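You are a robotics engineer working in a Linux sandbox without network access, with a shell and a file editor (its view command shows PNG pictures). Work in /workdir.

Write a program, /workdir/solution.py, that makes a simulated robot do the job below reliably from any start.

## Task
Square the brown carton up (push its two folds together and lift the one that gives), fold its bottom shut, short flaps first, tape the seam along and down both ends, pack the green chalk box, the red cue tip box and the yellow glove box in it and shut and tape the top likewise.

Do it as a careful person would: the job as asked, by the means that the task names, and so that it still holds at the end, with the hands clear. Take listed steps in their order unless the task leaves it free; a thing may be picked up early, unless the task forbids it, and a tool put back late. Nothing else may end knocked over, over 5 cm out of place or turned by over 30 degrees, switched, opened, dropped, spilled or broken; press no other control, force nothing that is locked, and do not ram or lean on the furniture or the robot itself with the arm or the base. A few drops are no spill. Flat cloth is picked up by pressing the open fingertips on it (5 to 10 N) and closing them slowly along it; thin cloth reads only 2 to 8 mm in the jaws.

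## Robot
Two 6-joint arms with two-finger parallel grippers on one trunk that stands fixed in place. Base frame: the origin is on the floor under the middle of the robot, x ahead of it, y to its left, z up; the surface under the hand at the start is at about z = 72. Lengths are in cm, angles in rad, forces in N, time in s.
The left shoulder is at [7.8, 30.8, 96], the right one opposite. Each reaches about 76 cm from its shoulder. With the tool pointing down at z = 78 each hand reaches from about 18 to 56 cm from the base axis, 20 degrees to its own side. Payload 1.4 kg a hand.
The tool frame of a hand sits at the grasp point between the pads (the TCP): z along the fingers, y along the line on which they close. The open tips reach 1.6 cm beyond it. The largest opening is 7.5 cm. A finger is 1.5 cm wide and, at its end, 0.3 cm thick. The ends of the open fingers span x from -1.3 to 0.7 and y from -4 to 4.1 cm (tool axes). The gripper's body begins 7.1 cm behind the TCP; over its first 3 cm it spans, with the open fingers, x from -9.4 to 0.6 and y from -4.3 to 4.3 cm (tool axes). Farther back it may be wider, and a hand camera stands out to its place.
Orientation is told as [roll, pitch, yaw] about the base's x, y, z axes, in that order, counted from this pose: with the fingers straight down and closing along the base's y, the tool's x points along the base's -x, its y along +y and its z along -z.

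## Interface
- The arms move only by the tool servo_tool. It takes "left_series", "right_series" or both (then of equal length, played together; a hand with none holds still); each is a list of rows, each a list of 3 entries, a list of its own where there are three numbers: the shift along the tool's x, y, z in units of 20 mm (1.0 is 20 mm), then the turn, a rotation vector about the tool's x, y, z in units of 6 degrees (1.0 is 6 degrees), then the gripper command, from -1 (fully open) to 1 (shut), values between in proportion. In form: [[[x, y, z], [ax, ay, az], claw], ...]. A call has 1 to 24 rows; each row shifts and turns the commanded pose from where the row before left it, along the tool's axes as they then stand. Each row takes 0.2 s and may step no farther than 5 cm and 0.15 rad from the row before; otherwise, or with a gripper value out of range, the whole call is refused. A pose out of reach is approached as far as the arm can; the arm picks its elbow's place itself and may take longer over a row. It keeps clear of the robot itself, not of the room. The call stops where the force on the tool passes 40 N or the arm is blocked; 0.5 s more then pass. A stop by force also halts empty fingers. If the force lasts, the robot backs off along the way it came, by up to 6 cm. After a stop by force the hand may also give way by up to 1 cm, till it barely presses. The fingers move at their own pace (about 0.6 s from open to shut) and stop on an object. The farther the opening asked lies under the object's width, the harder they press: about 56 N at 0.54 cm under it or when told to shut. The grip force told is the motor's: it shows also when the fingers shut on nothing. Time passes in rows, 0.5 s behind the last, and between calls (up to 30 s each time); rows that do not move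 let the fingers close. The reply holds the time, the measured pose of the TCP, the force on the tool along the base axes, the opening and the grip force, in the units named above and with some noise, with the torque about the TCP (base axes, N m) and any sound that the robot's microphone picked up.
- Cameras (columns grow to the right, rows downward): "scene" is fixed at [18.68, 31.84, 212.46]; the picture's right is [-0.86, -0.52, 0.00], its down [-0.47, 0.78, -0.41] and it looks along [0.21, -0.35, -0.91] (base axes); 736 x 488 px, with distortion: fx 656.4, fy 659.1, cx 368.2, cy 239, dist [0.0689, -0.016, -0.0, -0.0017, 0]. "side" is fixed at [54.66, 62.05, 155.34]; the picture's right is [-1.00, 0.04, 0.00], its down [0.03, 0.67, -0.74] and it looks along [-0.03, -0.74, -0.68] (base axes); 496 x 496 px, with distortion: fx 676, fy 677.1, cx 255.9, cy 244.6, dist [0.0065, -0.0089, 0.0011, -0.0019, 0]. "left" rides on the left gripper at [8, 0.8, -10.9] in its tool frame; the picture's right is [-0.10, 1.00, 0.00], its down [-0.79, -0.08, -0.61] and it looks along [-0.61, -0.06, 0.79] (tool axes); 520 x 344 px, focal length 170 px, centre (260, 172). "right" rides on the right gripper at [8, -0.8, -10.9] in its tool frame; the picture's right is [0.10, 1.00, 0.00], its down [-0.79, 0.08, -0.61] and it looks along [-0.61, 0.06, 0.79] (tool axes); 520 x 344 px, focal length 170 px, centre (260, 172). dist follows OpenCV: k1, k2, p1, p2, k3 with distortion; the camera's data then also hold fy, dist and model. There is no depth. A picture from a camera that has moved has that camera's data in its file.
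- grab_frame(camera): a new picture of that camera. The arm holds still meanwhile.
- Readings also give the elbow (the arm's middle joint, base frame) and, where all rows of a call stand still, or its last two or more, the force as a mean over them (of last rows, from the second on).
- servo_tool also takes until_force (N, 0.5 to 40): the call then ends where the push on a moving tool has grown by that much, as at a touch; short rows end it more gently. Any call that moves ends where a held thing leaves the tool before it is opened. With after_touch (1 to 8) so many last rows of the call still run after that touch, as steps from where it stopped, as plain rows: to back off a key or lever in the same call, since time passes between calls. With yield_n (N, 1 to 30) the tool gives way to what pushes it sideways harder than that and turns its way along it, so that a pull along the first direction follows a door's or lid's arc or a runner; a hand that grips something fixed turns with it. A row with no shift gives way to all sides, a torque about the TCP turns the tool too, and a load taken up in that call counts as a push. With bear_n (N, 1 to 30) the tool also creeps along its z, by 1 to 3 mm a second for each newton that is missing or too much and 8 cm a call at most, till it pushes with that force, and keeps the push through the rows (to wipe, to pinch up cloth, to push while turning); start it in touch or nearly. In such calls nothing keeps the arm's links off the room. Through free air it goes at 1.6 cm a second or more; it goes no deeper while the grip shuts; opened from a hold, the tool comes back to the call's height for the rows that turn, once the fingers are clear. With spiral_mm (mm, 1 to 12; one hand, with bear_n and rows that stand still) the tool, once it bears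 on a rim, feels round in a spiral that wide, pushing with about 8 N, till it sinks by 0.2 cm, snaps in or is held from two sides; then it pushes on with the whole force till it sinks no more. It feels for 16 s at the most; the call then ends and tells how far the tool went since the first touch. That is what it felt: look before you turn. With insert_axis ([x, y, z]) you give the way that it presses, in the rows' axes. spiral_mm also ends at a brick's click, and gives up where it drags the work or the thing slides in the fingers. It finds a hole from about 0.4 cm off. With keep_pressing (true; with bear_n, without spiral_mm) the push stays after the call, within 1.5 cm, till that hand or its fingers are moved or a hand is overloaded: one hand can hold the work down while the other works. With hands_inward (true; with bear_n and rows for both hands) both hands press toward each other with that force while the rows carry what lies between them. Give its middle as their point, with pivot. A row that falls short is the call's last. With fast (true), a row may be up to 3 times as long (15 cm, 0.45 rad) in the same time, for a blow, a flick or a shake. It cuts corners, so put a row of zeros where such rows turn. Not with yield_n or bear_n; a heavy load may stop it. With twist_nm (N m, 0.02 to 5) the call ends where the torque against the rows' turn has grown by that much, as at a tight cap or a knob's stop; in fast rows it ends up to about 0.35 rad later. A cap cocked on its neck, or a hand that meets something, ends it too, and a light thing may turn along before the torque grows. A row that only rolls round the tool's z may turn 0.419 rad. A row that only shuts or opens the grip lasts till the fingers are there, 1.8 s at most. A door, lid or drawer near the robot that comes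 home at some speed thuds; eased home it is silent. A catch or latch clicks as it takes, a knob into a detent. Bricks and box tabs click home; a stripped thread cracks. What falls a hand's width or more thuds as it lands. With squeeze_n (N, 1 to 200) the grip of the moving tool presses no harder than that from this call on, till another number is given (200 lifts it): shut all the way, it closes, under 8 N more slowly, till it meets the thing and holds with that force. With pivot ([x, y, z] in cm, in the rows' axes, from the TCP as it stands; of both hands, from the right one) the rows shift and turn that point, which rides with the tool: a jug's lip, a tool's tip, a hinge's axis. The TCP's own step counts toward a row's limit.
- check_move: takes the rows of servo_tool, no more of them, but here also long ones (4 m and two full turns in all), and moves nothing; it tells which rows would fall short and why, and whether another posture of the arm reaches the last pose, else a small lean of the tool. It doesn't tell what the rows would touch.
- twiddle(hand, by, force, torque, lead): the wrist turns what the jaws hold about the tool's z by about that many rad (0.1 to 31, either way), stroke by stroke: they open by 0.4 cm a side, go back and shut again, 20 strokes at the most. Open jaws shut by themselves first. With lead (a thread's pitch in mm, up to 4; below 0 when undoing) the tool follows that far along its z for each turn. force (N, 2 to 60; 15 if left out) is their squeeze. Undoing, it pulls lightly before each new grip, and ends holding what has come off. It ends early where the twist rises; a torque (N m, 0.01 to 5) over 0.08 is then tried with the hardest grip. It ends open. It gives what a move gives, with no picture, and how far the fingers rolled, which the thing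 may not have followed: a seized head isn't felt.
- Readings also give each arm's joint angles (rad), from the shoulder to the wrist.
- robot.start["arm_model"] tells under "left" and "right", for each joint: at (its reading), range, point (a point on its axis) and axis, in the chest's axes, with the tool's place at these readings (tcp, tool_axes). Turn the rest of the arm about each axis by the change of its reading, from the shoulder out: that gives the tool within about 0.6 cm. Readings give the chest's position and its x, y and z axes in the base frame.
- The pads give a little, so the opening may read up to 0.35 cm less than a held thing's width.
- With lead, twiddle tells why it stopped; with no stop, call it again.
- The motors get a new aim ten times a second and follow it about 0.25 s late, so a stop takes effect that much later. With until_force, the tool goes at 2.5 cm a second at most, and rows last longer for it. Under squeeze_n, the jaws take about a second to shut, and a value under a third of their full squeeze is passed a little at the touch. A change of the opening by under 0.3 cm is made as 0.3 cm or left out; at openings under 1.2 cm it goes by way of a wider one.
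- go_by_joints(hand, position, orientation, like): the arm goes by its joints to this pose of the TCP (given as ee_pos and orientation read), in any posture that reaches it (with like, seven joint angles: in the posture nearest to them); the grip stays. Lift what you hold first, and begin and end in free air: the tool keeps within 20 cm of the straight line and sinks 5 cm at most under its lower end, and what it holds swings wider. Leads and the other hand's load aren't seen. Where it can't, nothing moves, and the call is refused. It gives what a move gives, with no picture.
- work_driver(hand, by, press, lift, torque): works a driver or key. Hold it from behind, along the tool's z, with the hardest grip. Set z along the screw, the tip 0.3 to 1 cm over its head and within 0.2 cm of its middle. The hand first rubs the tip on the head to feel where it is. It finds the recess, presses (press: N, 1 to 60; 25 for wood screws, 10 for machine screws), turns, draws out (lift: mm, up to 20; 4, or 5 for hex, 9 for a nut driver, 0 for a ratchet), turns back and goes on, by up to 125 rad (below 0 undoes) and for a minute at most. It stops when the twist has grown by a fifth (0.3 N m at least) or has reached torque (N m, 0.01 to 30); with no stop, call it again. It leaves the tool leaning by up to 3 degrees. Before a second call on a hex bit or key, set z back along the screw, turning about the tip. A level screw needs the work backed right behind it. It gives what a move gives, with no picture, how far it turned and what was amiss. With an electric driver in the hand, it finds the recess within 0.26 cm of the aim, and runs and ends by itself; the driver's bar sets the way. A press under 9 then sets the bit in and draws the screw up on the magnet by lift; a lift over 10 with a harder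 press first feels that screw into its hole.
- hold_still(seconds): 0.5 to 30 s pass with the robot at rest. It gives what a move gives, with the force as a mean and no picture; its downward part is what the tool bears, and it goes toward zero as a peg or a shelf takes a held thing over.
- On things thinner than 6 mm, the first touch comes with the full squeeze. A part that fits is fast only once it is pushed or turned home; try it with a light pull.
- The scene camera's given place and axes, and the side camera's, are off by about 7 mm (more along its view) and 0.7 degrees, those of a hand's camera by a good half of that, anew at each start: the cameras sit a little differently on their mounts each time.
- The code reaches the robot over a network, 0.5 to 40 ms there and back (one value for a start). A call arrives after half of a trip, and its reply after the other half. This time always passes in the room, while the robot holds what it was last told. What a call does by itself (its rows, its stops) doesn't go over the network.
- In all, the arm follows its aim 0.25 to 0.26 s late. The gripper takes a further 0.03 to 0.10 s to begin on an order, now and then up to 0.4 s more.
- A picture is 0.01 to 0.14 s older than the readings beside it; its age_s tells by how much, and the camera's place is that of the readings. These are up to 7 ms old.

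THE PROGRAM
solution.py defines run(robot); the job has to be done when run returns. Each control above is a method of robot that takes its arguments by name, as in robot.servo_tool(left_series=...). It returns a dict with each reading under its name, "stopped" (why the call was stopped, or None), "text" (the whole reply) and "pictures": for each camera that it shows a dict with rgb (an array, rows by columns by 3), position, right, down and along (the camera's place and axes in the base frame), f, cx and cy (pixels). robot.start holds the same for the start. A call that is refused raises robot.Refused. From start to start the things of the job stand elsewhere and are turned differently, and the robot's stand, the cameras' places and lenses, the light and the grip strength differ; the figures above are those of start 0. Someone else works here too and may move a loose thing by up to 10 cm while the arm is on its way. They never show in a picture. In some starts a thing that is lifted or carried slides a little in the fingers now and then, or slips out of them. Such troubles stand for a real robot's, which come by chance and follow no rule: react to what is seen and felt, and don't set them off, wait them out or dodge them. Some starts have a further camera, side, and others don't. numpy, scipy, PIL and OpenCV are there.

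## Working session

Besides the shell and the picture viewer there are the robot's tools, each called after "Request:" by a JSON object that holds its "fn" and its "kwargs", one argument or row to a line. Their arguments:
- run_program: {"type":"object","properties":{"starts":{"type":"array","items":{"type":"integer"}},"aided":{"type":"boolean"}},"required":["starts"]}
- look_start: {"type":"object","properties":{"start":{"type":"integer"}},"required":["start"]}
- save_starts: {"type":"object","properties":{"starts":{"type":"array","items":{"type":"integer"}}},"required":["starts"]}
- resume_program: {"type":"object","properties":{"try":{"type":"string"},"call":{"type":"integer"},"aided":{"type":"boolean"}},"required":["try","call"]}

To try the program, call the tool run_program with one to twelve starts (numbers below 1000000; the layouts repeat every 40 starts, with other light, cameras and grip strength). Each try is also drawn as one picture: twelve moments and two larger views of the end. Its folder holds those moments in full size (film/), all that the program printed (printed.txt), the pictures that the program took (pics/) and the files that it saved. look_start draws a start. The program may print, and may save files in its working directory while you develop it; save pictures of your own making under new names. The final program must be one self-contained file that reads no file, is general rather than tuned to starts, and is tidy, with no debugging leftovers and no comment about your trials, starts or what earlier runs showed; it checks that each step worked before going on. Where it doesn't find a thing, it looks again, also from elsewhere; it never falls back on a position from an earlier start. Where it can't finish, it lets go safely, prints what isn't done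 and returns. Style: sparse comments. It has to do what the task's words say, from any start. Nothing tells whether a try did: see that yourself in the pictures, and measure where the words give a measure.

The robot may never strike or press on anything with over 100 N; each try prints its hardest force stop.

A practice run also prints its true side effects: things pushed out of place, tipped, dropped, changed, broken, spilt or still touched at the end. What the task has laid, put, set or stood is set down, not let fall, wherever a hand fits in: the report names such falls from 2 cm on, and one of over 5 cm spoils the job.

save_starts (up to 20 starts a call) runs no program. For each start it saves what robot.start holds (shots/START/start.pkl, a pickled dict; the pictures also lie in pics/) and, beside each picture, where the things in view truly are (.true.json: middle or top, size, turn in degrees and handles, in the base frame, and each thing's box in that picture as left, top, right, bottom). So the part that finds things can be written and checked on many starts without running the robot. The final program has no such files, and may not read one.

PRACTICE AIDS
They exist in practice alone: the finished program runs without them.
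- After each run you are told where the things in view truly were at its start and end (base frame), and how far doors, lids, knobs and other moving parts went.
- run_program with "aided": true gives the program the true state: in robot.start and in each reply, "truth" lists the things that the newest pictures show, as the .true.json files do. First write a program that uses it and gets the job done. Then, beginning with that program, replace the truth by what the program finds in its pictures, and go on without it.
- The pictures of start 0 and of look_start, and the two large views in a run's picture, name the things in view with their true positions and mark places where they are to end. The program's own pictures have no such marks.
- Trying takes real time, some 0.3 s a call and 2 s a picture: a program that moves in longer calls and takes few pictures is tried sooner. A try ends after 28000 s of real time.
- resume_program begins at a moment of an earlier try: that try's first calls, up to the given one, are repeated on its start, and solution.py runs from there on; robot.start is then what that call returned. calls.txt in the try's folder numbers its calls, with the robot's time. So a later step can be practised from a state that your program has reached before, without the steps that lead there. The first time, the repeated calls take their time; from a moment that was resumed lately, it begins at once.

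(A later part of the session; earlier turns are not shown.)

```bash
cd /workdir && sed -n 331,626p src/f_steps.py
```

```text
    R, S = cone(-Z, (0, 10, 20, 30, 40, 50)), cone(-Z, (15, 30, 45, 60, 75))
    wall = carton.side(k ^ 1)[1] - .4 * d - 1.5 * Z

    def at(R, back, angle, gap=.2):
        R = turn(np.cross(Z, d), back * np.clip((angle - 15) / 75, 0, 1)) @ R
        (point, face), along = carton.on_flap(k, angle, 5.3, gap), tilted(Z, -d, angle)
        less, out, more = (jut(R, face, along, span)[..., None] for span in (1, 2.2, 2.8))
        return Way(tcp(point + out * face, R), R, 0, -face - (more - less) / 1.8 * along)

    i, back = combinations(range(len(R)), (0, 20, 40))
    R, slope = R[i], -at(R, 0, 0).force[i, 2]
    push = rate(h, [Stage(*at(R, back, a, gap)[:2], blocks + carton.but(a, 4 + k).blocks())
                    for a, gap in ((rest, 3.5), (rest, 1.2), (60, 1.2), (90, 1.2))],
                R[:, 2, 2] + 1 + back / 80 + 10 * np.maximum(abs(slope - .85) - .25, 0))
    backs = rate(OTHER[h], [Stage(tcp(wall - gap * d, S, d), S, blocks + carton.blocks()) for gap in (3.5, 1)], (S[:, 2, 2] + 1) / 2)
    i, j, spare = pair(push, backs, [(0, 0), (1, 1), (2, 1), (3, 1)])
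    hand, S = partial(at, R[i], back[i]), S[j]
    stop = tcp(wall, S, d)

    def act(arms):
        arms.move(step=1.2, **{h: Way(hand(rest, .8).p), OTHER[h]: Way(stop)})
        carton.x[4 + k] = max(rest, 20)
        try:
            bend(arms, h, d, hand, rest)
        except Trouble:
            if carton.x[4 + (k ^ 1)] < 30:
                carton.x[4:6] = 75
            raise
        arms.wait(6)
        arms.move(step=1, **{h: [hand(a, gap)._replace(force=0 * Z) for a, gap in ((75, .2), (60, .2), (45, .2), (30, .2), (25, 2.5))]})
        arms.move(**{OTHER[h]: Way(stop - 3 * d)})
        return carton.but(50, 4 + k)

    return Plan(spare, {h: hand(rest, 3.5), OTHER[h]: Way(stop - 3.5 * d, S, 0)}, act)


# In the gun's axes: its weight's centre, balls round it, and the pose of the hand that holds it.
BALANCE = vec(-2.5, -1.2, 2)
GUN_BALLS = vec([10.4, -5.9, 2.9, 3.1], [6.2, -2.8, 2.9, 4], [-17.7, -2.6, 2.9, 2], [-12.7, -2.6, 2.9, 2],
                *(np.r_[2.9 * Z + 2.9 * heading(a), 3.6] for a in range(0, 360, 60)))
HOLD = vec(-9, -2.6, 2.3), frame(tilted(-Z, X, 20), x=X)


def gun_load(hold):
    p, R = hold
    return Load(4.6, (BALANCE - p) @ R, np.c_[(GUN_BALLS[:, :3] - p) @ R, GUN_BALLS[:, 3]])


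def taping(carton, blocks, hold=HOLD):
    """The left hand holds the flaps down while the gun goes up the far end, along the seam and down the near end."""
    u, v, top = carton.side(0)[0], carton.side(2)[0], carton.at + carton.top * Z
    roller, shut = (ROLLER - hold[0]) @ hold[1], blocks + carton.but([90] * 4, 4).blocks()

    def gun(along, up, pitch, forward=0, down=0):
        point, R = top + along * u + up * Z, frame(-v, x=tilted(-u, -Z, pitch)) @ hold[1]
        return Way(point - R @ roller, R, None, forward * u - down * Z, point)

    path = ((-15, 1, 84), (-14.5, -3.3, 84), (-12.5, 1.6, 84), (-5, 1.6, 78), (0, 1.6, 68), (4, 1.6, 60), (9, 1.6, 50),
            (13, 1, 46), (12.6, -3, 46), (12.6, -3, 64), (15.5, -3, 64), (16.5, 7, 64))
    right = rate('right', [Stage(*gun(*at)[:2], blocks + [PLATE], 2, 0 * Z, gun_load(hold).balls) for at in path])
    twist, lean, flip = combinations(np.arange(-40, 41, 10), np.arange(-50, 51, 10), (1, -1))
    across = heading(bearing(v) + twist)
    A, B = frame(tilted(-Z, np.cross(across, Z), lean), y=flip[:, None] * across), tacky(cone(-Z, (25, 35, 45, 55)))
    a, b = tcp(top + 7 * u, A, -Z), tcp(top + 2 * u + 5.5 * v, B, -Z)
    beside = rate('left', [Stage(b + 3 * Z, B, shut), Stage(b + 1.2 * Z, B, shut, 0, -20 * Z)], B[:, 2, 2] + 1, 200)
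    j, _, second = pair(beside, right, [(0, 3)] + [(1, k) for k in range(3, len(path))])
    B, b, swing = B[j], b[j], rotvec(np.swapaxes(A, 1, 2) @ B[j])
    both = rate('left', [Stage(a + 6.5 * Z, A, shut, 6), Stage(a + 1.2 * Z, A, shut, 6, -16 * Z)]
                + [Stage(a + k * (b - a) + 3 * Z, A @ turn(swing, k / DEG), shut) for k in (.25, .5, .75)],
                abs(twist) / 50 + abs(lean) / 80 + (abs(A[:, 2, 0]) > .55) + norm(swing, axis=1) / 4, 150)
    i, _, first = pair(both, right, [(0, 0), (0, 3), (2, 3), (3, 3), (4, 3)] + [(1, k) for k in range(4)])
    A, a, slant = A[i], a[i], np.cos(twist[i] * DEG)
    wide = np.clip((17.3 - 15 * np.sin(carton.x[6:].min() * DEG)) / slant, 5, 7.5)

    def act(arms):
        def roll(*places):
            arms.move(step=.6, right=[gun(*at) for at in places])
            p, R = arms.pose('right')
            return (p + R @ roller - top) @ np.array([u, Z]).T

        arms.move(step=.7, left=[Way(a + 2 * Z), Way(a, None, 5 / slant, -4 * Z), Way(force=-16 * Z)])
        if arms.pose('left')[0][2] > a[2] + 1.5:
            raise Trouble('the long flaps do not go down')
        arms.heard.clear()
        wall = roll((-14.5, -3.3, 84), (-12.6, -3.3, 84), (-12.6, -3.3, 84, 4.5), (-12.6, -.8, 84, 4.5))[0]
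        for height in np.arange(0, 3.7, .4):
            along, up = roll((-12.6, height, 84, 4.5))
            if along > wall + 1.1:
                break
        level = roll((along + .5, up, 82, 0, 4), (along + .5, up, 82, 0, 7))[1]
        if level < -.3:
            raise Trouble('the roller has not come up onto the carton')
        level = np.clip(level, .8, 2.2)
        roll((-5, level, 78, 1, 7))
        arms.move(left=[Way(a + 3 * Z + v, force=0 * Z), Way(b + 2.5 * Z, B, 0)])
        arms.move(step=.6, left=[Way(b, force=-3 * Z), Way(force=-20 * Z)])
        roll((9, level, 50, 1, 7), (11, level, 46, 1, 5), (12.4, level, 46, 0, 3), (13.2, level - .6, 46, 0, 1),
             (13, level - 2, 46, 0, 1), (12.6, level - 2.2, 46, -4.5), (12.6, level - 4.6, 46, -4.5, 1))
        roll(*((12.7, level - 4.6, pitch, -4.5, 1) for pitch in (52, 58, 64)))
        roll((15.5, level - 4.6, 64))
        arms.move(left=Way(b + 3 * Z, force=0 * Z))
        arms.move(step=1.5, right=gun(16.5, 7, 64))
        return carton.but([90, 90], 6)

    return Plan(min(first, second), {'left': Way(a + 7 * Z, A, wide), 'right': gun(*path[0])}, act)


def taking(gun, blocks):
    R, P = gun.axes @ HOLD[1], gun.at + gun.axes @ HOLD[0]
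    options = rate('right', [Stage(P + 7 * Z, R, blocks, 4.5), Stage(P + .6 * Z, R, blocks, 4.5), Stage(P, R, blocks[1:], 4.5),
                             Stage(P + 9 * Z, R, blocks + [PLATE], 2, 0 * Z, gun_load(HOLD).balls)])

    def act(arms):
        arms.move(step=1.5, right=Way(P + 1.5 * Z))
        arms.move(step=.5, right=Way(P))
        arms.grip('right', 0)
        if not 1.2 < arms.width('right') < 2.6:
            raise Trouble('the fingers have not closed on the handle')
        arms.load['right'] = gun_load(HOLD)._replace(thing=gun, origin=Way(P, R, 5))
        arms.move(step=1, right=Way(P + 9 * Z))

    return lone(options, {'right': Way(P + 7 * Z, R, 4.5)}, act)


def press_and_drag(arms, h, p, shift, force=7):
    arms.move(step=1, **{h: Way(p + .8 * Z)})
    arms.move(step=.4, **{h: Way(p, force=-3 * Z)})
    if arms.pose(h)[0][2] < p[2] - 1.3:
        raise Trouble('the fingertip has missed what it was to press on')
    arms.move(step=.9, **{h: [Way(force=-force * Z), Way(force=force * (.45 * unit(shift) - Z)), Way(p + shift)]})
    arms.move(**{h: [Way(force=-5 * Z), Way(p + shift + .7 * Z, force=0 * Z), Way(p + shift + 3 * Z)]})


def astray(gun, poses, goal, blocks):
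    """The cost of a way on which the gun meets things or does not come to the goal."""
    return (norm(gun.middle(poses[-1]) - gun.middle(goal), axis=1) / 2 + ((poses[-1][:, 2] - goal[2]) / 20) ** 2
            + 20 * gun.meeting(poses, blocks[1:], .5))


def nudging(gun, goal, blocks):
    """Two fingertips press on the roll and drag the gun toward a pose."""
    way, out, lean, share, turned = combinations(np.arange(0, 360, 22.5), (0, 3.3, -3.3), (-28, -14, 0, 14, 28),
                                                 (1, .85, .7, .5, .25), (1, .6, .2))
    R = frame(tilted(-Z, heading(way), lean), x=heading(way))
    press = tcp(out[:, None] * heading(way) + 5.4 * Z, R, -Z)
    poses = [gun.x + u * np.c_[share, share, turned] * (goal - gun.x) for u in np.linspace(0, 1, 5)]
    Q = [turn(Z, x[:, 2] - gun.x[2]) for x in poses]
    P, R = [x * [1, 1, 0] + TABLE * Z + apply(q, press) for x, q in zip(poses, Q)], [q @ R for q in Q]
    options = rate('right', [Stage(P[0] + 3 * Z, R[0], blocks + gun.blocks(), 6)]
                   + [Stage(P[k], R[k], blocks, 6, -8 * Z) for k in (0, 2, 4)],
                   astray(gun, poses, goal, blocks) + abs(out) / 3 + abs(lean) / 40, 1)
    ways = [Way(p[options.index[0]], r[options.index[0]]) for p, r in zip(P, R)]

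    def act(arms):
        arms.move(step=1, right=Way(ways[0].p + Z))
        arms.move(step=.4, right=ways[0]._replace(force=-8 * Z))
        arms.move(step=.8, swing=.06, right=[b._replace(force=-8 * Z + 3 * (b.p - a.p) / max(norm(b.p - a.p), 1))
                                             for a, b in zip(ways, ways[1:])])
        arms.move(right=[Way(force=-5 * Z), Way(ways[-1].p + Z, force=0 * Z), Way(ways[-1].p + 3 * Z)])
        return gun.but(poses[-1][options.index[0]])

    return lone(options, {'right': Way(ways[0].p + 3 * Z, ways[0].R, 6)}, act)


def hauling(gun, goal, blocks):
    """Where the roll is out of reach, a fingertip presses on the roller's end; the gun trails it and turns as it must."""
    R, start, arm = tacky(cone(-Z, (0, 20, 35), 12)), gun.at + gun.axes @ ROLLER + 2.6 * Z, gun.axes @ (ROLLER - BALANCE) * [1, 1, 0]
    way, far, i = combinations(np.arange(0, 360, 22.5), (3, 5, 8), range(len(R)))
    R, shift = R[i], far[:, None] * heading(way)
    yaw = gun.x[2] + np.cross(arm, shift)[:, 2] / (arm @ arm + 49) / DEG
    poses, P = np.c_[(start + shift - spin(2, yaw * DEG) @ ROLLER)[:, :2], yaw], tcp(start, R, -Z)
    under = np.maximum(3 - (abs(poses[:, :2] - PLATE[0, :2]) - PLATE[1:3].sum(0)[:2]).max(1), 0) * (goal[0] > gun.x[0] + 4)
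    cost = astray(gun, [poses], goal, blocks) + 2 * under + 2 * R[:, 2, 2] + 4
    options = rate('right', [Stage(P + 2.5 * Z, R, blocks), Stage(P + Z, R, blocks + gun.blocks(), 0, -8 * Z),
                             Stage(P + shift, R, blocks, 0, -8 * Z)], cost, 1)
    i = options.index[0]

    def act(arms):
        press_and_drag(arms, 'right', P[i], shift[i])
        return gun.but(poses[i])

    return lone(options, {'right': Way(P[i] + 2.5 * Z, R[i], 0)}, act)


def turning_over(carton, blocks):
    """Two fingertips lift the carton by its long walls, off its middle, so that it swings over between them."""
    u, v = carton.side(0)[0], carton.side(2)[0]
    pivot, options, found = carton.at + 8.7 * Z - 2 * u, {}, {}
    swing = [block(pivot + 6 * Z, 17 * u, 7.8 * v, 22 * Z)]
    for h in HANDS:
        out = -SIDE[h] * v
        R = cone(-out, (30, 40, 50, 60))
        P = tcp(pivot + 7.8 * out, R, -out)
        options[h] = rate(h, [Stage(P + gap * out + along * u + up * Z, R, blocks + swing, 0, -force * out) for gap, along, up, force
                              in ((3, 0, 0, 0), (1, 0, 0, 7), (1, -2, 12.8, 7), (1, 4, .5, 7))], 1 + R[..., 2] @ out, 100)
        found[h] = R, P, out
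    *picks, spare = pair(options['left'], options['right'], [(k, k) for k in range(4)])
    found = {h: (found[h][0][i], found[h][1][i], found[h][2]) for h, i in zip(HANDS, picks)}

    def at(along, up, force=0, gap=0):
        return {h: Way(P + along * u + up * Z + gap * out, R, 0, -force * out) for h, (R, P, out) in found.items()}

    def act(arms):
        arms.move(step=1, **at(0, 0, 0, .5))
        for place_and_force in ((0, 0, 7), (0, 9, 7), (0, 9, 6), (-2, 12.8, 6)):
            arms.move(step=.6, **at(*place_and_force))
        arms.wait(2)
        for along, up in ((0, 8.3), (4, 4.3), (4, .5), (3, .3)):
            arms.move(step=.5, **at(along, up, 6))
        arms.move(step=.7, **at(3, .3, 0, 3))
        return Standing([*(carton.at - u)[:2], carton.x[2], 0, 0, 0, 0, 0], True)

    return Plan(spare, at(0, 0, 0, 3), act)


# ---------------------------------------------------------------- the boxes

def sliding(box, goal, blocks):
    """A fingertip presses on a box and drags it; it presses behind the middle lest the box tip over."""
    shift, plans = vec(*goal[:2], TABLE) - box.at, []
    pull, R = unit(shift), tacky(cone(-Z, (0, 20, 35, 45, 55, 65), 24))
    P = tcp(box.at + box.height * Z - 1.3 * box.axes[:, 1] * np.clip(2 * pull @ box.axes[:, 1], -1, 1), R, -Z)
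    for h in HANDS:
        options = rate(h, [Stage(P + 2.5 * Z, R, blocks), Stage(P + Z, R, blocks + box.blocks(), 0, -7 * Z)]
                       + [Stage(P + u * shift, R, blocks, 0, -7 * Z + 3 * pull) for u in (.5, 1)], 2 * R[:, 2, 2] + 2, 1)
        i = options.index[0]

        def act(arms, h=h, p=P[i]):
            press_and_drag(arms, h, p, shift, box.pressure)
            return box.but(goal[:2])

        plans.append(lone(options, {h: Way(P[i] + 2.5 * Z, R[i], 0)}, act))
    return better(plans)


def grasps(box, flip, lean, offset):
    """Poses of a hand that takes a box by its long sides."""
    along = flip[:, None] * box.axes[:, 0]
    return box.at + (box.height - .2) * Z + offset[:, None] * along, frame(tilted(-Z, along, lean), x=along)


def picking(options, h, box, p, R, then):
    """The plan for picking a box up; its action tells the hand and what is to follow."""
    def act(arms):
        arms.move(step=1.2, **{h: Way(p)})
        arms.grip(h, 0, 15)
        if not 2.3 < arms.width(h) < 6.3:
            raise Trouble(f'the fingers have not closed on the {box.name}')
        spine = (box.at + box.height / 2 * Z - p + np.outer((-1, 0, 1), box.axes[:, 0]) * (box.size[0] / 2 - 2)) @ R
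        arms.load[h] = Load(1.5, spine[1], np.c_[spine, [3.1] * 3], box, Way(p, R, 7.5))
        arms.move(step=1.5, **{h: Way(p + 6 * Z)})
        return h, *then

    return lone(options, {h: Way(p + 5 * Z, R, 7.5)}, act)


def lifting(box, goal, blocks):
    """A hand takes a box up so that it can set it down at the goal."""
    flip, turned, lean, offset = combinations((1, -1), (0, 180), np.arange(-40, 41, 10), (-2, 0, 2))
    (grasp, G), Q, plans = grasps(box, flip, lean, offset), turn(Z, goal[2] + turned - box.x[2]), []
    P, R = vec(*goal[:2], TABLE) + apply(Q, grasp - box.at), Q @ G
    for h in HANDS:
        options = rate(h, [Stage(p + up * Z, r, blocks, 7.5) for p, r in ((grasp, G), (P, R)) for up in (0, 7)],
                       abs(lean) / 30 + abs(offset) / 8, 1)
        i = options.index[0]
        plans.append(picking(options, h, box, grasp[i], G[i], [Way(P[i], R[i], 7.5)]))
    return better(plans)


# How far from the middle line and how high each box is to lie: two side by side, and the third across them.
SLOTS = {'green': (3.1, .8), 'red': (-3.1, .8), 'yellow': (0, 3.8)}


def packing(carton, box, blocks):
    """A hand takes a box up so that it can lower it into the carton."""
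    u, v, (aside, floor), plans = carton.side(0)[0], carton.side(2)[0], SLOTS[box.paint], []
    choices = (((-40, -30, -20, -10, 0, 10), (-2.5, 0, 2.5), (-2.4, -1.2, 0, 1.2, 2.4), (0, .5, 1)) if aside
               else ((-5, 0, 10), (2.9, 3.5), (0,), (0, 1)))
    flip, way, lean, offset, along, slant = combinations((1, -1), (1, -1), *choices)
    b, down = way[:, None] * (u if aside else v), tilted(-Z, np.sign(aside) * v, 10 if aside else 0)
    (grasp, G), R = grasps(box, flip, lean, offset), frame(tilted(down, b, lean), x=b)
    centre = apply(np.swapaxes(G, 1, 2), box.at + box.height / 2 * Z - grasp)
    slot = carton.at + aside * v + along[:, None] * u + (floor + box.height / 2 + (.9 if aside else .5)) * Z + .3 * b * (not aside)
    rise = down / down[2] - (slant * np.tan(lean * DEG))[:, None] * b
    heights = np.linspace(0, 19 - floor, 6)
    P = [slot + k * rise - apply(R, centre) for k in heights]
    corners = np.stack([slot + k * rise + end * box.size[0] / 2 * b for k in heights[:-1] for end in (1, -1)], 1)
    cost = (abs(lean) / 30 + abs(offset) / 8 + abs(along) / 5
            + 30 * np.maximum((1 if aside else .4) - distance(corners, carton.blocks()[:8]).min(1), 0))
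    walls = blocks + carton.blocks()[:8]
    for h in HANDS:
        options = rate(h, [Stage(grasp + up * Z, G, walls, 7.5) for up in (5, 0)]
                       + [Stage(p, R, walls, box.size[1]) for p in P], cost, 1)
        i = options.index[0]
        plans.append(picking(options, h, box, grasp[i], G[i], [[Way(p[i], R[i]) for p in P[::-1]]]))
    return better(plans)
```

```bash
cd /workdir && cat src/h_job.py
```

```text
# ---------------------------------------------------------------- the job

def cheapest(poses, cost, check, tries=25, enough=.9):
    """The cheapest pose for which check gives room enough; each that fails makes those like it dearer."""
    scaled, dear, best = poses * np.resize([1, 1, .2], poses.shape[1]), cost.copy(), (-np.inf, None)
    for _ in range(tries):
        i = dear.argmin()
        if dear[i] > 1e5:
            break
        spare = check(poses[i])
        best = max(best, (5 * min(spare, enough) - cost[i] / 10, poses[i]), key=lambda entry: entry[0])
        if spare >= enough:
            break
        dear += min(2 + 3 * (enough - spare), 10) * np.exp(-((scaled - scaled[i]) ** 2).sum(1) / 18)
        dear[i] = np.inf
    if best[1] is None:
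        raise Trouble('there is no room on the table')
    return best[1]


def least(plans, enough=0):
    """The least room in a row of plans; those after one that has too little are not made."""
    spare = 3
    for plan in plans:
        spare = min(spare, plan().room)
        if spare < enough:
            break
    return spare


def reach(poses):
    return np.min([norm(poses[..., :2] - BASE[h][:2], axis=-1) for h in HANDS], 0)


def unless(allowed):
    return np.where(allowed, 0, 1e6)


class Job:
    def __init__(self, robot):
        self.arms = Arms(robot)
        self.bench = Bench(self.arms)
        self.work = self.home = None

    # ------------------------------------------------------------ doing a step

    def get_ready(self, plan, thing):
        arms, bench, hands = self.arms, self.bench, list(plan.ready)
        hulls = {h: hull(chain(h, joints(h, way.p, way.R)[0]), way.opening or 0, arms.load[h].balls) for h, way in plan.ready.items()}
        hands.sort(key=lambda h: -apart(hulls[h], arms.hull(OTHER[h])))
        first, sweep = hands[0], np.vstack([plan.sweep, hulls[hands[0]]])
        if apart(sweep, arms.hull(OTHER[first])) < 4.5:
            bench.watch(OTHER[first], thing, sweep)
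        bench.go(first, plan.ready[first])
        if hands[1:] and bench.go(hands[1], plan.ready[hands[1]]):
            arms.travel(first, plan.ready[first], bench.blocks())

    def perform(self, thing, planner):
        """Plan a step, go to its start, make sure that the thing still lies there, and act."""
        off = np.inf
        for _ in range(4):
            plan = planner()
            if plan.room < -1.2:
                raise Trouble('the arms have no room for it')
            self.get_ready(plan, thing)
            if off > 2:
                off = self.bench.glance(thing)
                if off is None:
                    before = thing.but([])
                    self.bench.look(thing)
                    off = max(before.gap(thing.x), 1)
                if off > .6:
                    continue
            return plan.act(self.arms)
        raise Trouble(f'the {thing.name} does not stay in place')

    def step(self, thing, planner, doubt=1.5):
        """Do a step on a thing and look at what has come of it."""
        expected = self.perform(thing, planner)
        if expected is not None:
            thing.x = expected.x
        self.bench.look(thing, doubt)

    def recover(self, thing):
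        """Let go, put back what is still held, and look for what has slipped out."""
        arms, bench, things = self.arms, self.bench, [thing]
        arms.wait(1)
        for h, load in arms.load.items():
            if load.thing and arms.width(h) < .8:
                load.thing.x, arms.load[h] = load.thing.carried(load.origin, *arms.pose(h)), EMPTY
                things += [load.thing] * (load.thing is not thing)
        arms.let_go()
        for h in filter(arms.carrying, HANDS):
            bench.set_down(h)
        for thing in things:
            bench.look(thing, 3)

    def until(self, done, act, thing, tries=3):
        """Act till it is done, recovering from trouble."""
        why = 'it does not get there'
        for _ in range(tries):
            if done():
                return
            try:
                act()
            except Trouble as trouble:
                why = str(trouble)
                print('Trouble:', why)
                self.recover(thing())
        if not done():
            raise Trouble(why)

    def replace_carton(self, carton):
        self.bench.loose[self.bench.loose.index(self.bench.carton)] = self.bench.carton = carton

    # ------------------------------------------------------------ choosing places

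    def grid(self, back, along, turns):
        """Poses given by their distances from the table's edges."""
        back, along, turns = combinations(back, along, turns)
        return np.c_[(self.bench.corner + np.c_[back, along] @ self.bench.inward)[:, :2], turns]

    def loose_boxes(self):
        return [box for box in self.bench.boxes if not box.floor]

    def crowding(self, points):
        """The cost of the boxes that would have to give way to the points."""
        deep = np.array([np.maximum(1.2 - distance(points, box.blocks()).min(-1), 0) for box in self.loose_boxes()])
        return (12 * (deep > .4) + 3 * deep).sum(0)

    def blocking(self, zone):
        return [box for box in self.loose_boxes() if distance(zone, box.blocks()).min() < .8]

    def slides(self, box, blocks):
        """Places to which a box can slide without meeting anything."""
        poses = self.grid(np.arange(4, 48, 2), np.arange(4, 70, 2), [box.x[2]])
        poses = poses[(box.gap(poses) > 1.5) & (box.gap(poses) < 36) & (self.bench.inside(box.outline(poses)).min((1, 2)) > 1)]
        return poses[box.meeting(box.toward(poses, 10), blocks[1:], .4) < .15]

    def lifts(self, box, blocks):
        """Free places to which a box could be lifted."""
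        poses = self.grid(np.arange(4, 38, 2.5), np.arange(4, 100, 2.5), box.x[2] + vec(1, 45, 90, -45))
        poses = poses[(reach(poses) < 54) & (reach(box.x) < 60) & (self.bench.inside(box.outline(poses)).min((1, 2)) > .5)]
        return poses[distance(box.outline(poses), blocks[1:]).min(1) > 1]

    def parking(self, box, zone, blocks):
        """A place for a box that is clear of the zone and within reach, or None."""
        def clear(points):
            return distance((points - (poses * [1, 1, 0] + TABLE * Z)[:, None]) @ spin(2, poses[:, 2] * DEG), box.parts()).min(1)

        def check(x):
            return (sliding if x[2] == box.x[2] else lifting)(box, x, blocks).room

        poses = np.vstack([self.slides(box, blocks), self.lifts(box, blocks)])
        poses = poses[(clear(zone) > 1.6) & (reach(poses) < 70)]
        if len(poses):
            cost = (norm(poses[:, :2] - box.x[:2], axis=1) / 3 + 6 * (poses[:, 2] != box.x[2]) + np.maximum(reach(poses) - 48, 0) / 3
                    + np.maximum(30 - poses[:, 0], 0) + np.maximum(24 - norm(poses[:, :2] - self.home.x[:2] - [8, 0], axis=1), 0)
                    + np.maximum(3 - clear(zone), 0) + 4 * np.maximum(3 - clear(Standing(np.zeros(8)).outline(self.work)), 0))
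            goal = cheapest(poses, cost, check, 10)
            return goal if check(goal) > 0 else None

    def clearing(self, zone):
        """The moves that take the boxes out of the zone, or None."""
        for order in itertools.permutations(self.blocking(zone)):
            moves = []
            for i, box in enumerate(order):
                goal = self.parking(box, zone, self.bench.blocks(*order[:i + 1]) + [
                    grown(b, .6) for other, x in moves for b in other.but(x).blocks()])
                if goal is None:
                    break
                moves.append((box, goal))
            else:
                return moves

    def squaring_zone(self, x):
        """Points that the flat carton passes on its way to x, and where the left fingers need room there."""
        carton = self.bench.carton
        fingers = vec([-13.5, 0, 1], [-15, -2, 1], [-15, 2, 1], [-17, -1, 1], [-13.5, -4, 1], [-13.5, 4, 1], [1, -15, 1])
        return np.concatenate([carton.outline(carton.x[:3] + u * (x - carton.x[:3])) for u in (.33, .66, 1)]
                              + [place(x * [1, 1, 0] + TABLE * Z, spin(2, x[..., 2] * DEG), fingers)], -2)

    def room_to_square(self, carton, blocks):
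        return least([lambda: overfolding(carton.but(30, 3), blocks), lambda: squaring(carton, blocks),
                      lambda: standing_up(carton.but(88, 3), self.work, blocks, self.bench.safe)], -1)

    def squaring_place(self):
        bench, carton, boxes = self.bench, self.bench.carton, self.loose_boxes()
        dx, dy, turned = combinations(np.arange(-14, 17, 2), np.arange(-16, 19, 2), np.arange(-18, 73, 6))
        poses = carton.x[:3] + np.c_[dx, dy, turned]
        at, e = poses * [1, 1, 0] + TABLE * Z, heading(poses[:, 2])
        feet = np.stack([at - 14 * e, at + 29 * e, at - 12 * np.cross(Z, e)], 1)
        clear_of_plate = (feet[:, 1, 0] > 18.5) & ((at - 28 * np.cross(Z, e))[:, 0] > 15.5)
        poses = poses[clear_of_plate & (bench.inside(feet).min((1, 2)) > 1) & (abs(poses[:, 2] + 120) < 26)]
        zone, others = self.squaring_zone(poses), bench.blocks(carton, *boxes)[1:]
        behind = poses * [1, 1, 0] + (TABLE + 1) * Z + 32 * heading(poses[:, 2])
        gap, now = carton.gap(poses), intrusion(self.squaring_zone(carton.x[:3]), others)
        cost = (gap / 3 + 3 * (gap > 0) + self.crowding(zone) + np.maximum(abs(poses[:, 2] + 122) - 9, 0) / 3
                + np.maximum(bench.inside(poses * [1, 1, 0])[:, 0] - 20, 0) + np.maximum(5 - distance(behind, others), 0)
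                + np.maximum(3 - distance(carton.outline(poses), others).min(1), 0) + unless(intrusion(zone, others) < 1.2 * now + .1))

        def check(x):
            zone = self.squaring_zone(x)
            blocks = bench.blocks(carton, *self.blocking(zone))
            spare = self.room_to_square(carton.but(x), blocks)
            if spare > 0 and carton.gap(x):
                spare = min(spare, dragging(carton, x, blocks).room)
            return min(spare, -1) if spare > 0 and self.clearing(zone) is None else spare

        return cheapest(poses, cost, check, 40)

    def way_to(self, x):
        """Points that the standing carton passes on its way to x."""
        now = self.bench.carton.x
        carton = Standing([*now[:2], x[2] + wrap(now[2] - x[2], 180), 0, 0, 0, 0, 0])
        return np.vstack([carton.outline(pose) for pose in carton.toward(x, 4)])

    def room_to_close(self, carton, blocks, enough=0):
        """The least room in folding and taping the carton where it stands."""
        plain = carton.but([0, 0, 0, 0, 0], 3)
        shorts, longs = plain.but([92, 92], 4), plain.but([92, 92, 50, 50], 4)
        return least([lambda: taping(longs, blocks), lambda: folding_shorts(plain, blocks),
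                      lambda: folding_long(shorts, 2, blocks), lambda: folding_long(shorts.but(50, 6), 3, blocks)]
                     + [lambda: turning_over(longs, blocks)] * (not carton.upright), enough)

    def working_place(self):
        """Where the carton can be shut and taped either way up; the arms do it best on a line across the table."""
        bench, carton = self.bench, Standing(np.zeros(8))
        poses = self.grid(np.arange(10, 21, 1.5), np.arange(14, 46, 1.5), np.arange(125, 161, 5))
        far, left = poses[:, :2] @ heading(-45)[:2], poses[:, :2] @ heading(45)[:2]
        cost = (abs(left - np.interp(far, [22, 28, 34, 41], [31, 28, 24, 19.5])) / 2 + self.crowding(carton.outline(poses))
                + abs(poses[:, 2] - np.interp(far, [22, 34, 44], [150, 140, 135])) / 5
                + abs(bench.inside(poses * [1, 1, 0])[:, 0] - 13.5) / 2 + unless(bench.safe(carton.outline(poses)) > 1))

        def check(x):
            spare = min(self.room_to_close(Standing([*x, 0, 0, 0, 0, 0], upright), bench.fixed, -2) for upright in (False, True))
            return -1 if spare > 0 and self.work is not None and self.clearing(self.way_to(x)) is None else spare

        return cheapest(poses, cost, check, 20, 1.2)

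    def gun_place(self):
        """The nearest place from which the gun can be picked up and where it is out of the way."""
        bench, gun = self.bench, self.bench.gun
        dx, dy, turned = combinations(np.arange(-4, 23, 2), np.arange(-16, 13, 2), np.arange(-90, 11, 10))
        poses = gun.x + np.c_[dx, dy, turned]
        grasp = poses[:, 0] + (spin(2, poses[:, 2] * DEG) @ HOLD[0])[:, 0]
        poses = poses[(grasp > 18) & (grasp < 36)]
        blocks, working = bench.blocks(gun), Standing([*self.work, 0, 0, 0, 0, 0]).blocks()
        cost = (gun.gap(poses) / 2 + 2 * np.maximum(6 - distance(gun.outline(poses), working).min(1), 0)
                + unless((gun.meeting(gun.toward(poses, 3), blocks[1:], 1.5) < .3) & (bench.safe(gun.outline(poses)) > 0)))
        return cheapest(poses, cost, lambda x: taking(gun.but(x), blocks + working).room, 80, 1.3)

    # ------------------------------------------------------------ the steps

    def slide(self, box, goal):
        before, goal = box.but([]), box.x + (goal - box.x) * min(1, 18 / norm(goal[:2] - box.x[:2]))
        self.step(box, lambda: sliding(box, goal, self.bench.blocks(box)), 2)
        if norm(box.at - before.at) < norm(goal[:2] - before.x[:2]) / 3:
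            box.pressure = 10

    def clear(self, zone):
        """Take the boxes out of the zone, as far as there are places for them."""
        moves = []

        def done():
            moves[:] = self.clearing(zone) or []
            return not moves

        def act():
            box, goal = moves[0]
            if goal[2] == box.x[2]:
                return self.slide(box, goal)
            self.bench.set_down(*self.perform(box, lambda: lifting(box, goal, self.bench.blocks(box))))
            self.bench.look(box)

        self.until(done, act, lambda: moves[0][0], 6)

    def square(self):
        bench, carton, tried = self.bench, self.bench.carton, []

        def planner():
            if carton.x[3] > 14:
                return overfolding(carton, bench.blocks(carton))
            return squaring(carton, bench.blocks(carton), (0, .2, -.2, .1)[len(tried) % 4], 35 if len(tried) > 1 else 32)

        def act():
            if carton.x[3] > 14:
                cramped = planner().room < -.5
            else:
                cramped = self.room_to_square(carton, bench.blocks(carton)) < (.8 if len(tried) > 2 else .3)
            if cramped:
                goal = self.squaring_place()
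                self.clear(self.squaring_zone(goal))
                if carton.gap(goal) > 2:
                    return self.step(carton, lambda: dragging(carton, goal, bench.blocks(carton)))
            try:
                self.step(carton, planner)
            finally:
                tried.append(carton.x[3])

        self.until(lambda: carton.x[3] > 76, act, lambda: carton, 20)

    def drag(self, goal):
        bench = self.bench
        self.step(bench.carton, lambda: shifting(bench.carton, goal, bench.blocks(bench.carton), bench.safe))

    def shift(self, spare=.6):
        """Drag the standing carton toward the working place till it stands well."""
        bench = self.bench

        def act():
            self.clear(self.way_to(self.work))
            self.drag(self.work)

        self.until(lambda: self.workable(bench.carton, spare), act, lambda: bench.carton, 5)

    def workable(self, carton, spare):
        bench = self.bench
        if abs(carton.x[3]) > 6 or bench.safe(carton.outline()) < -1:
            return False
        return carton.gap(self.work) < 2 or self.room_to_close(carton, bench.blocks(carton), spare) > spare

    def stand_up(self):
        bench = self.bench
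        if self.clearing(self.way_to(self.work)) is None:
            self.work = self.working_place()
        self.clear(self.way_to(self.work))

        def act():
            carton = bench.carton
            self.replace_carton(self.perform(carton, lambda: standing_up(carton, self.work, bench.blocks(carton), bench.safe)))
            bench.carton.x[2] = self.work[2] + wrap(bench.carton.x[2] - self.work[2], 180)
            bench.look(bench.carton, 2)

        self.until(lambda: isinstance(bench.carton, Standing), act, lambda: bench.carton)
        self.shift()

    def move_gun(self, goal, good, tries=7):
        gun = self.bench.gun

        def act():
            pose = goal()
            self.step(gun, lambda: better(way(gun, pose, self.bench.blocks(gun)) for way in (nudging, hauling)), 2)

        self.until(good, act, lambda: gun, tries)

    def fold(self):
        bench, carton = self.bench, self.bench.carton

        def act():
            k = 2 if carton.x[6] < 36 else 3
            if carton.x[6:].min() < 25:
                self.shift(.1)
            if carton.x[4:6].min() < 85:
                return self.step(carton, lambda: folding_shorts(carton, bench.blocks(carton)))
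            self.step(carton, lambda: folding_long(carton, k, bench.blocks(carton)))

        self.until(lambda: carton.x[4:6].min() > 85 and carton.x[6:].min() > 36, act, lambda: carton, 8)

    def tape(self):
        bench, gun, carton = self.bench, self.bench.gun, self.bench.carton

        def act():
            bench.look(gun)
            self.move_gun(self.gun_place, lambda: taking(gun, bench.blocks(gun)).room > .4)
            self.perform(gun, lambda: taking(gun, bench.blocks(gun)))
            carton.x = self.perform(carton, lambda: taping(carton, bench.blocks(carton))).x
            bench.set_down('right')

        for _ in range(2):
            self.until(lambda: carton.x[6:].min() > 89, act, lambda: carton, 4)
            bench.look(carton)
            seam, ends = np.split(bench.tape_seen(), [4])
            if seam.min() > 0 and ends.min() > -.5:
                return
            carton.x[6:] = 50
        carton.x[6:] = 90
        if (seam > 0).sum() < 3:
            raise Trouble('no tape is to be seen on the seam')

    def turn_over(self):
        bench = self.bench

        def act():
            self.replace_carton(self.perform(bench.carton, lambda: turning_over(bench.carton, bench.blocks(bench.carton))))
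            bench.look(bench.carton, 2)

        self.until(lambda: bench.carton.upright, act, lambda: bench.carton)

    def packing_places(self, box):
        """Where the carton and a box have to be for one hand to take the box and lower it in, or else to get nearer to that."""
        bench, carton, most = self.bench, self.bench.carton, 52 if SLOTS[box.paint][0] else 46
        blocks = bench.blocks(carton, box)
        stands = np.vstack([carton.x[:3], self.grid((12, 15), np.arange(16, 70, 3), [carton.x[2]])])
        stands = stands[carton.meeting(carton.toward(stands, 6), bench.blocks(carton)[1:]) < .15]
        spots = self.slides(box, blocks)
        spots = np.vstack([box.x, spots[box.gap(spots) < 18]])
        i, j = combinations(range(len(stands)), range(len(spots)))
        paths = np.linspace(box.at + Z, spots * [1, 1, 0] + (TABLE + 1) * Z, 8, axis=1)
        clear = np.array([distance(paths, carton.but(x).blocks()[:4]) for x in stands])
        far, barred = [], []
        for h in HANDS:
            stand, spot, out = ((x - BASE[h]) * [1, 1, 0] for x in (stands[i], spots[j], box.x))
            far.append(np.maximum(norm(stand, axis=1) - most + 2, 0) + np.maximum(norm(spot, axis=1) - most, 0) * np.where(j, 1.5, 1))
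            barred.append(5 * max(norm(out) - 74, 0) + (norm(out) > 64) * np.maximum(19 - abs(np.cross(stand, unit(out))[:, 2]), 0) * 2)
        cost = (6 * (i > 0) + carton.gap(stands)[i] / 4 + 4 * (j > 0) + box.gap(spots)[j] / 6 + np.min(far, 0) + np.min(barred, 0)
                + (j > 0) * (unless(clear.min(2).ravel() > 4.5) + np.maximum(9 - clear[..., -1].ravel(), 0)))

        def check(x):
            there = carton.but(x[:3])
            spare = packing(there, box.but(x[3:]), blocks).room
            return min(max(spare, -.5), 2 * sliding(box, x[3:], blocks + there.blocks()).room - 1) if box.gap(x[3:]) else spare

        found = cheapest(np.c_[stands[i], spots[j]], cost, check, 40, .6)
        return found[:3], found[3:]

    def lower_in(self, box, h, ways):
        arms = self.arms
        self.bench.go(h, ways[0])
        arms.move(step=1.2, **{h: ways[1:-1]})
        arms.move(step=.7, **{h: ways[-1]})
        if arms.width(h) < 2.3 or (arms.pose(h)[0] - ways[-1].p)[2] > 2:
            raise Trouble(f'the {box.name} has not gone in')
        box.floor, arms.load[h] = SLOTS[box.paint][1], EMPTY
        arms.grip(h, arms.width(h) + .9)
        arms.move(step=1.5, **{h: ways[-2::-1]})

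    def pack(self, box):
        bench = self.bench

        def planner():
            return packing(bench.carton, box, bench.blocks(bench.carton, box))

        def act():
            if planner().room < .3:
                stand, spot = self.packing_places(box)
                if bench.carton.gap(stand) > 1.5:
                    return self.drag(stand)
                if box.gap(spot) > 1:
                    return self.slide(box, spot)
            self.lower_in(box, *self.perform(box, planner))

        bench.look(box)
        self.until(lambda: box.floor, act, lambda: bench.carton if box.floor else box, 12)

    def put_gun_back(self):
        """Under the plate it can hardly be turned, so it is lined up in front of that first."""
        gun, home = self.bench.gun, self.home.x
        before = vec(max(home[0], 20), *home[1:])
        self.bench.look(gun)
        with suppress(Trouble):
            self.move_gun(lambda: home if gun.gap(before) < 3.5 or gun.x[0] < 18 else before, lambda: gun.near(home, 2.5, 13), 3)
        self.move_gun(lambda: home, lambda: gun.near(home, 4.2, 22), 4)

    def begin(self):
        self.bench.survey()
        self.home, self.work = self.bench.gun.but([]), self.working_place()

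    def rest(self):
        for h in HANDS:
            self.bench.go(h, TOUR[h][-1])

    def steps(self):
        return [('finding the things', self.begin), ('squaring the carton up', self.square), ('standing it up', self.stand_up),
                ('folding its bottom shut', self.fold), ('taping its bottom', self.tape), ('turning it over', self.turn_over),
                *((f'packing the {box.name}', lambda box=box: self.pack(box)) for box in self.bench.boxes),
                ('folding its top shut', self.fold), ('taping its top', self.tape),
                ('putting the tape gun back', self.put_gun_back), ('drawing the hands back', self.rest)]


def run(robot):
    job = Job(robot)
    steps = job.steps()
    for i, (name, step) in enumerate(steps):
        try:
            step()
        except Trouble as trouble:
            print(f'Stopped while {name}: {trouble}. Not done:', '; '.join(name for name, _ in steps[i:]))
            job.arms.let_go()
            return
    print('The carton is packed and taped.')
```

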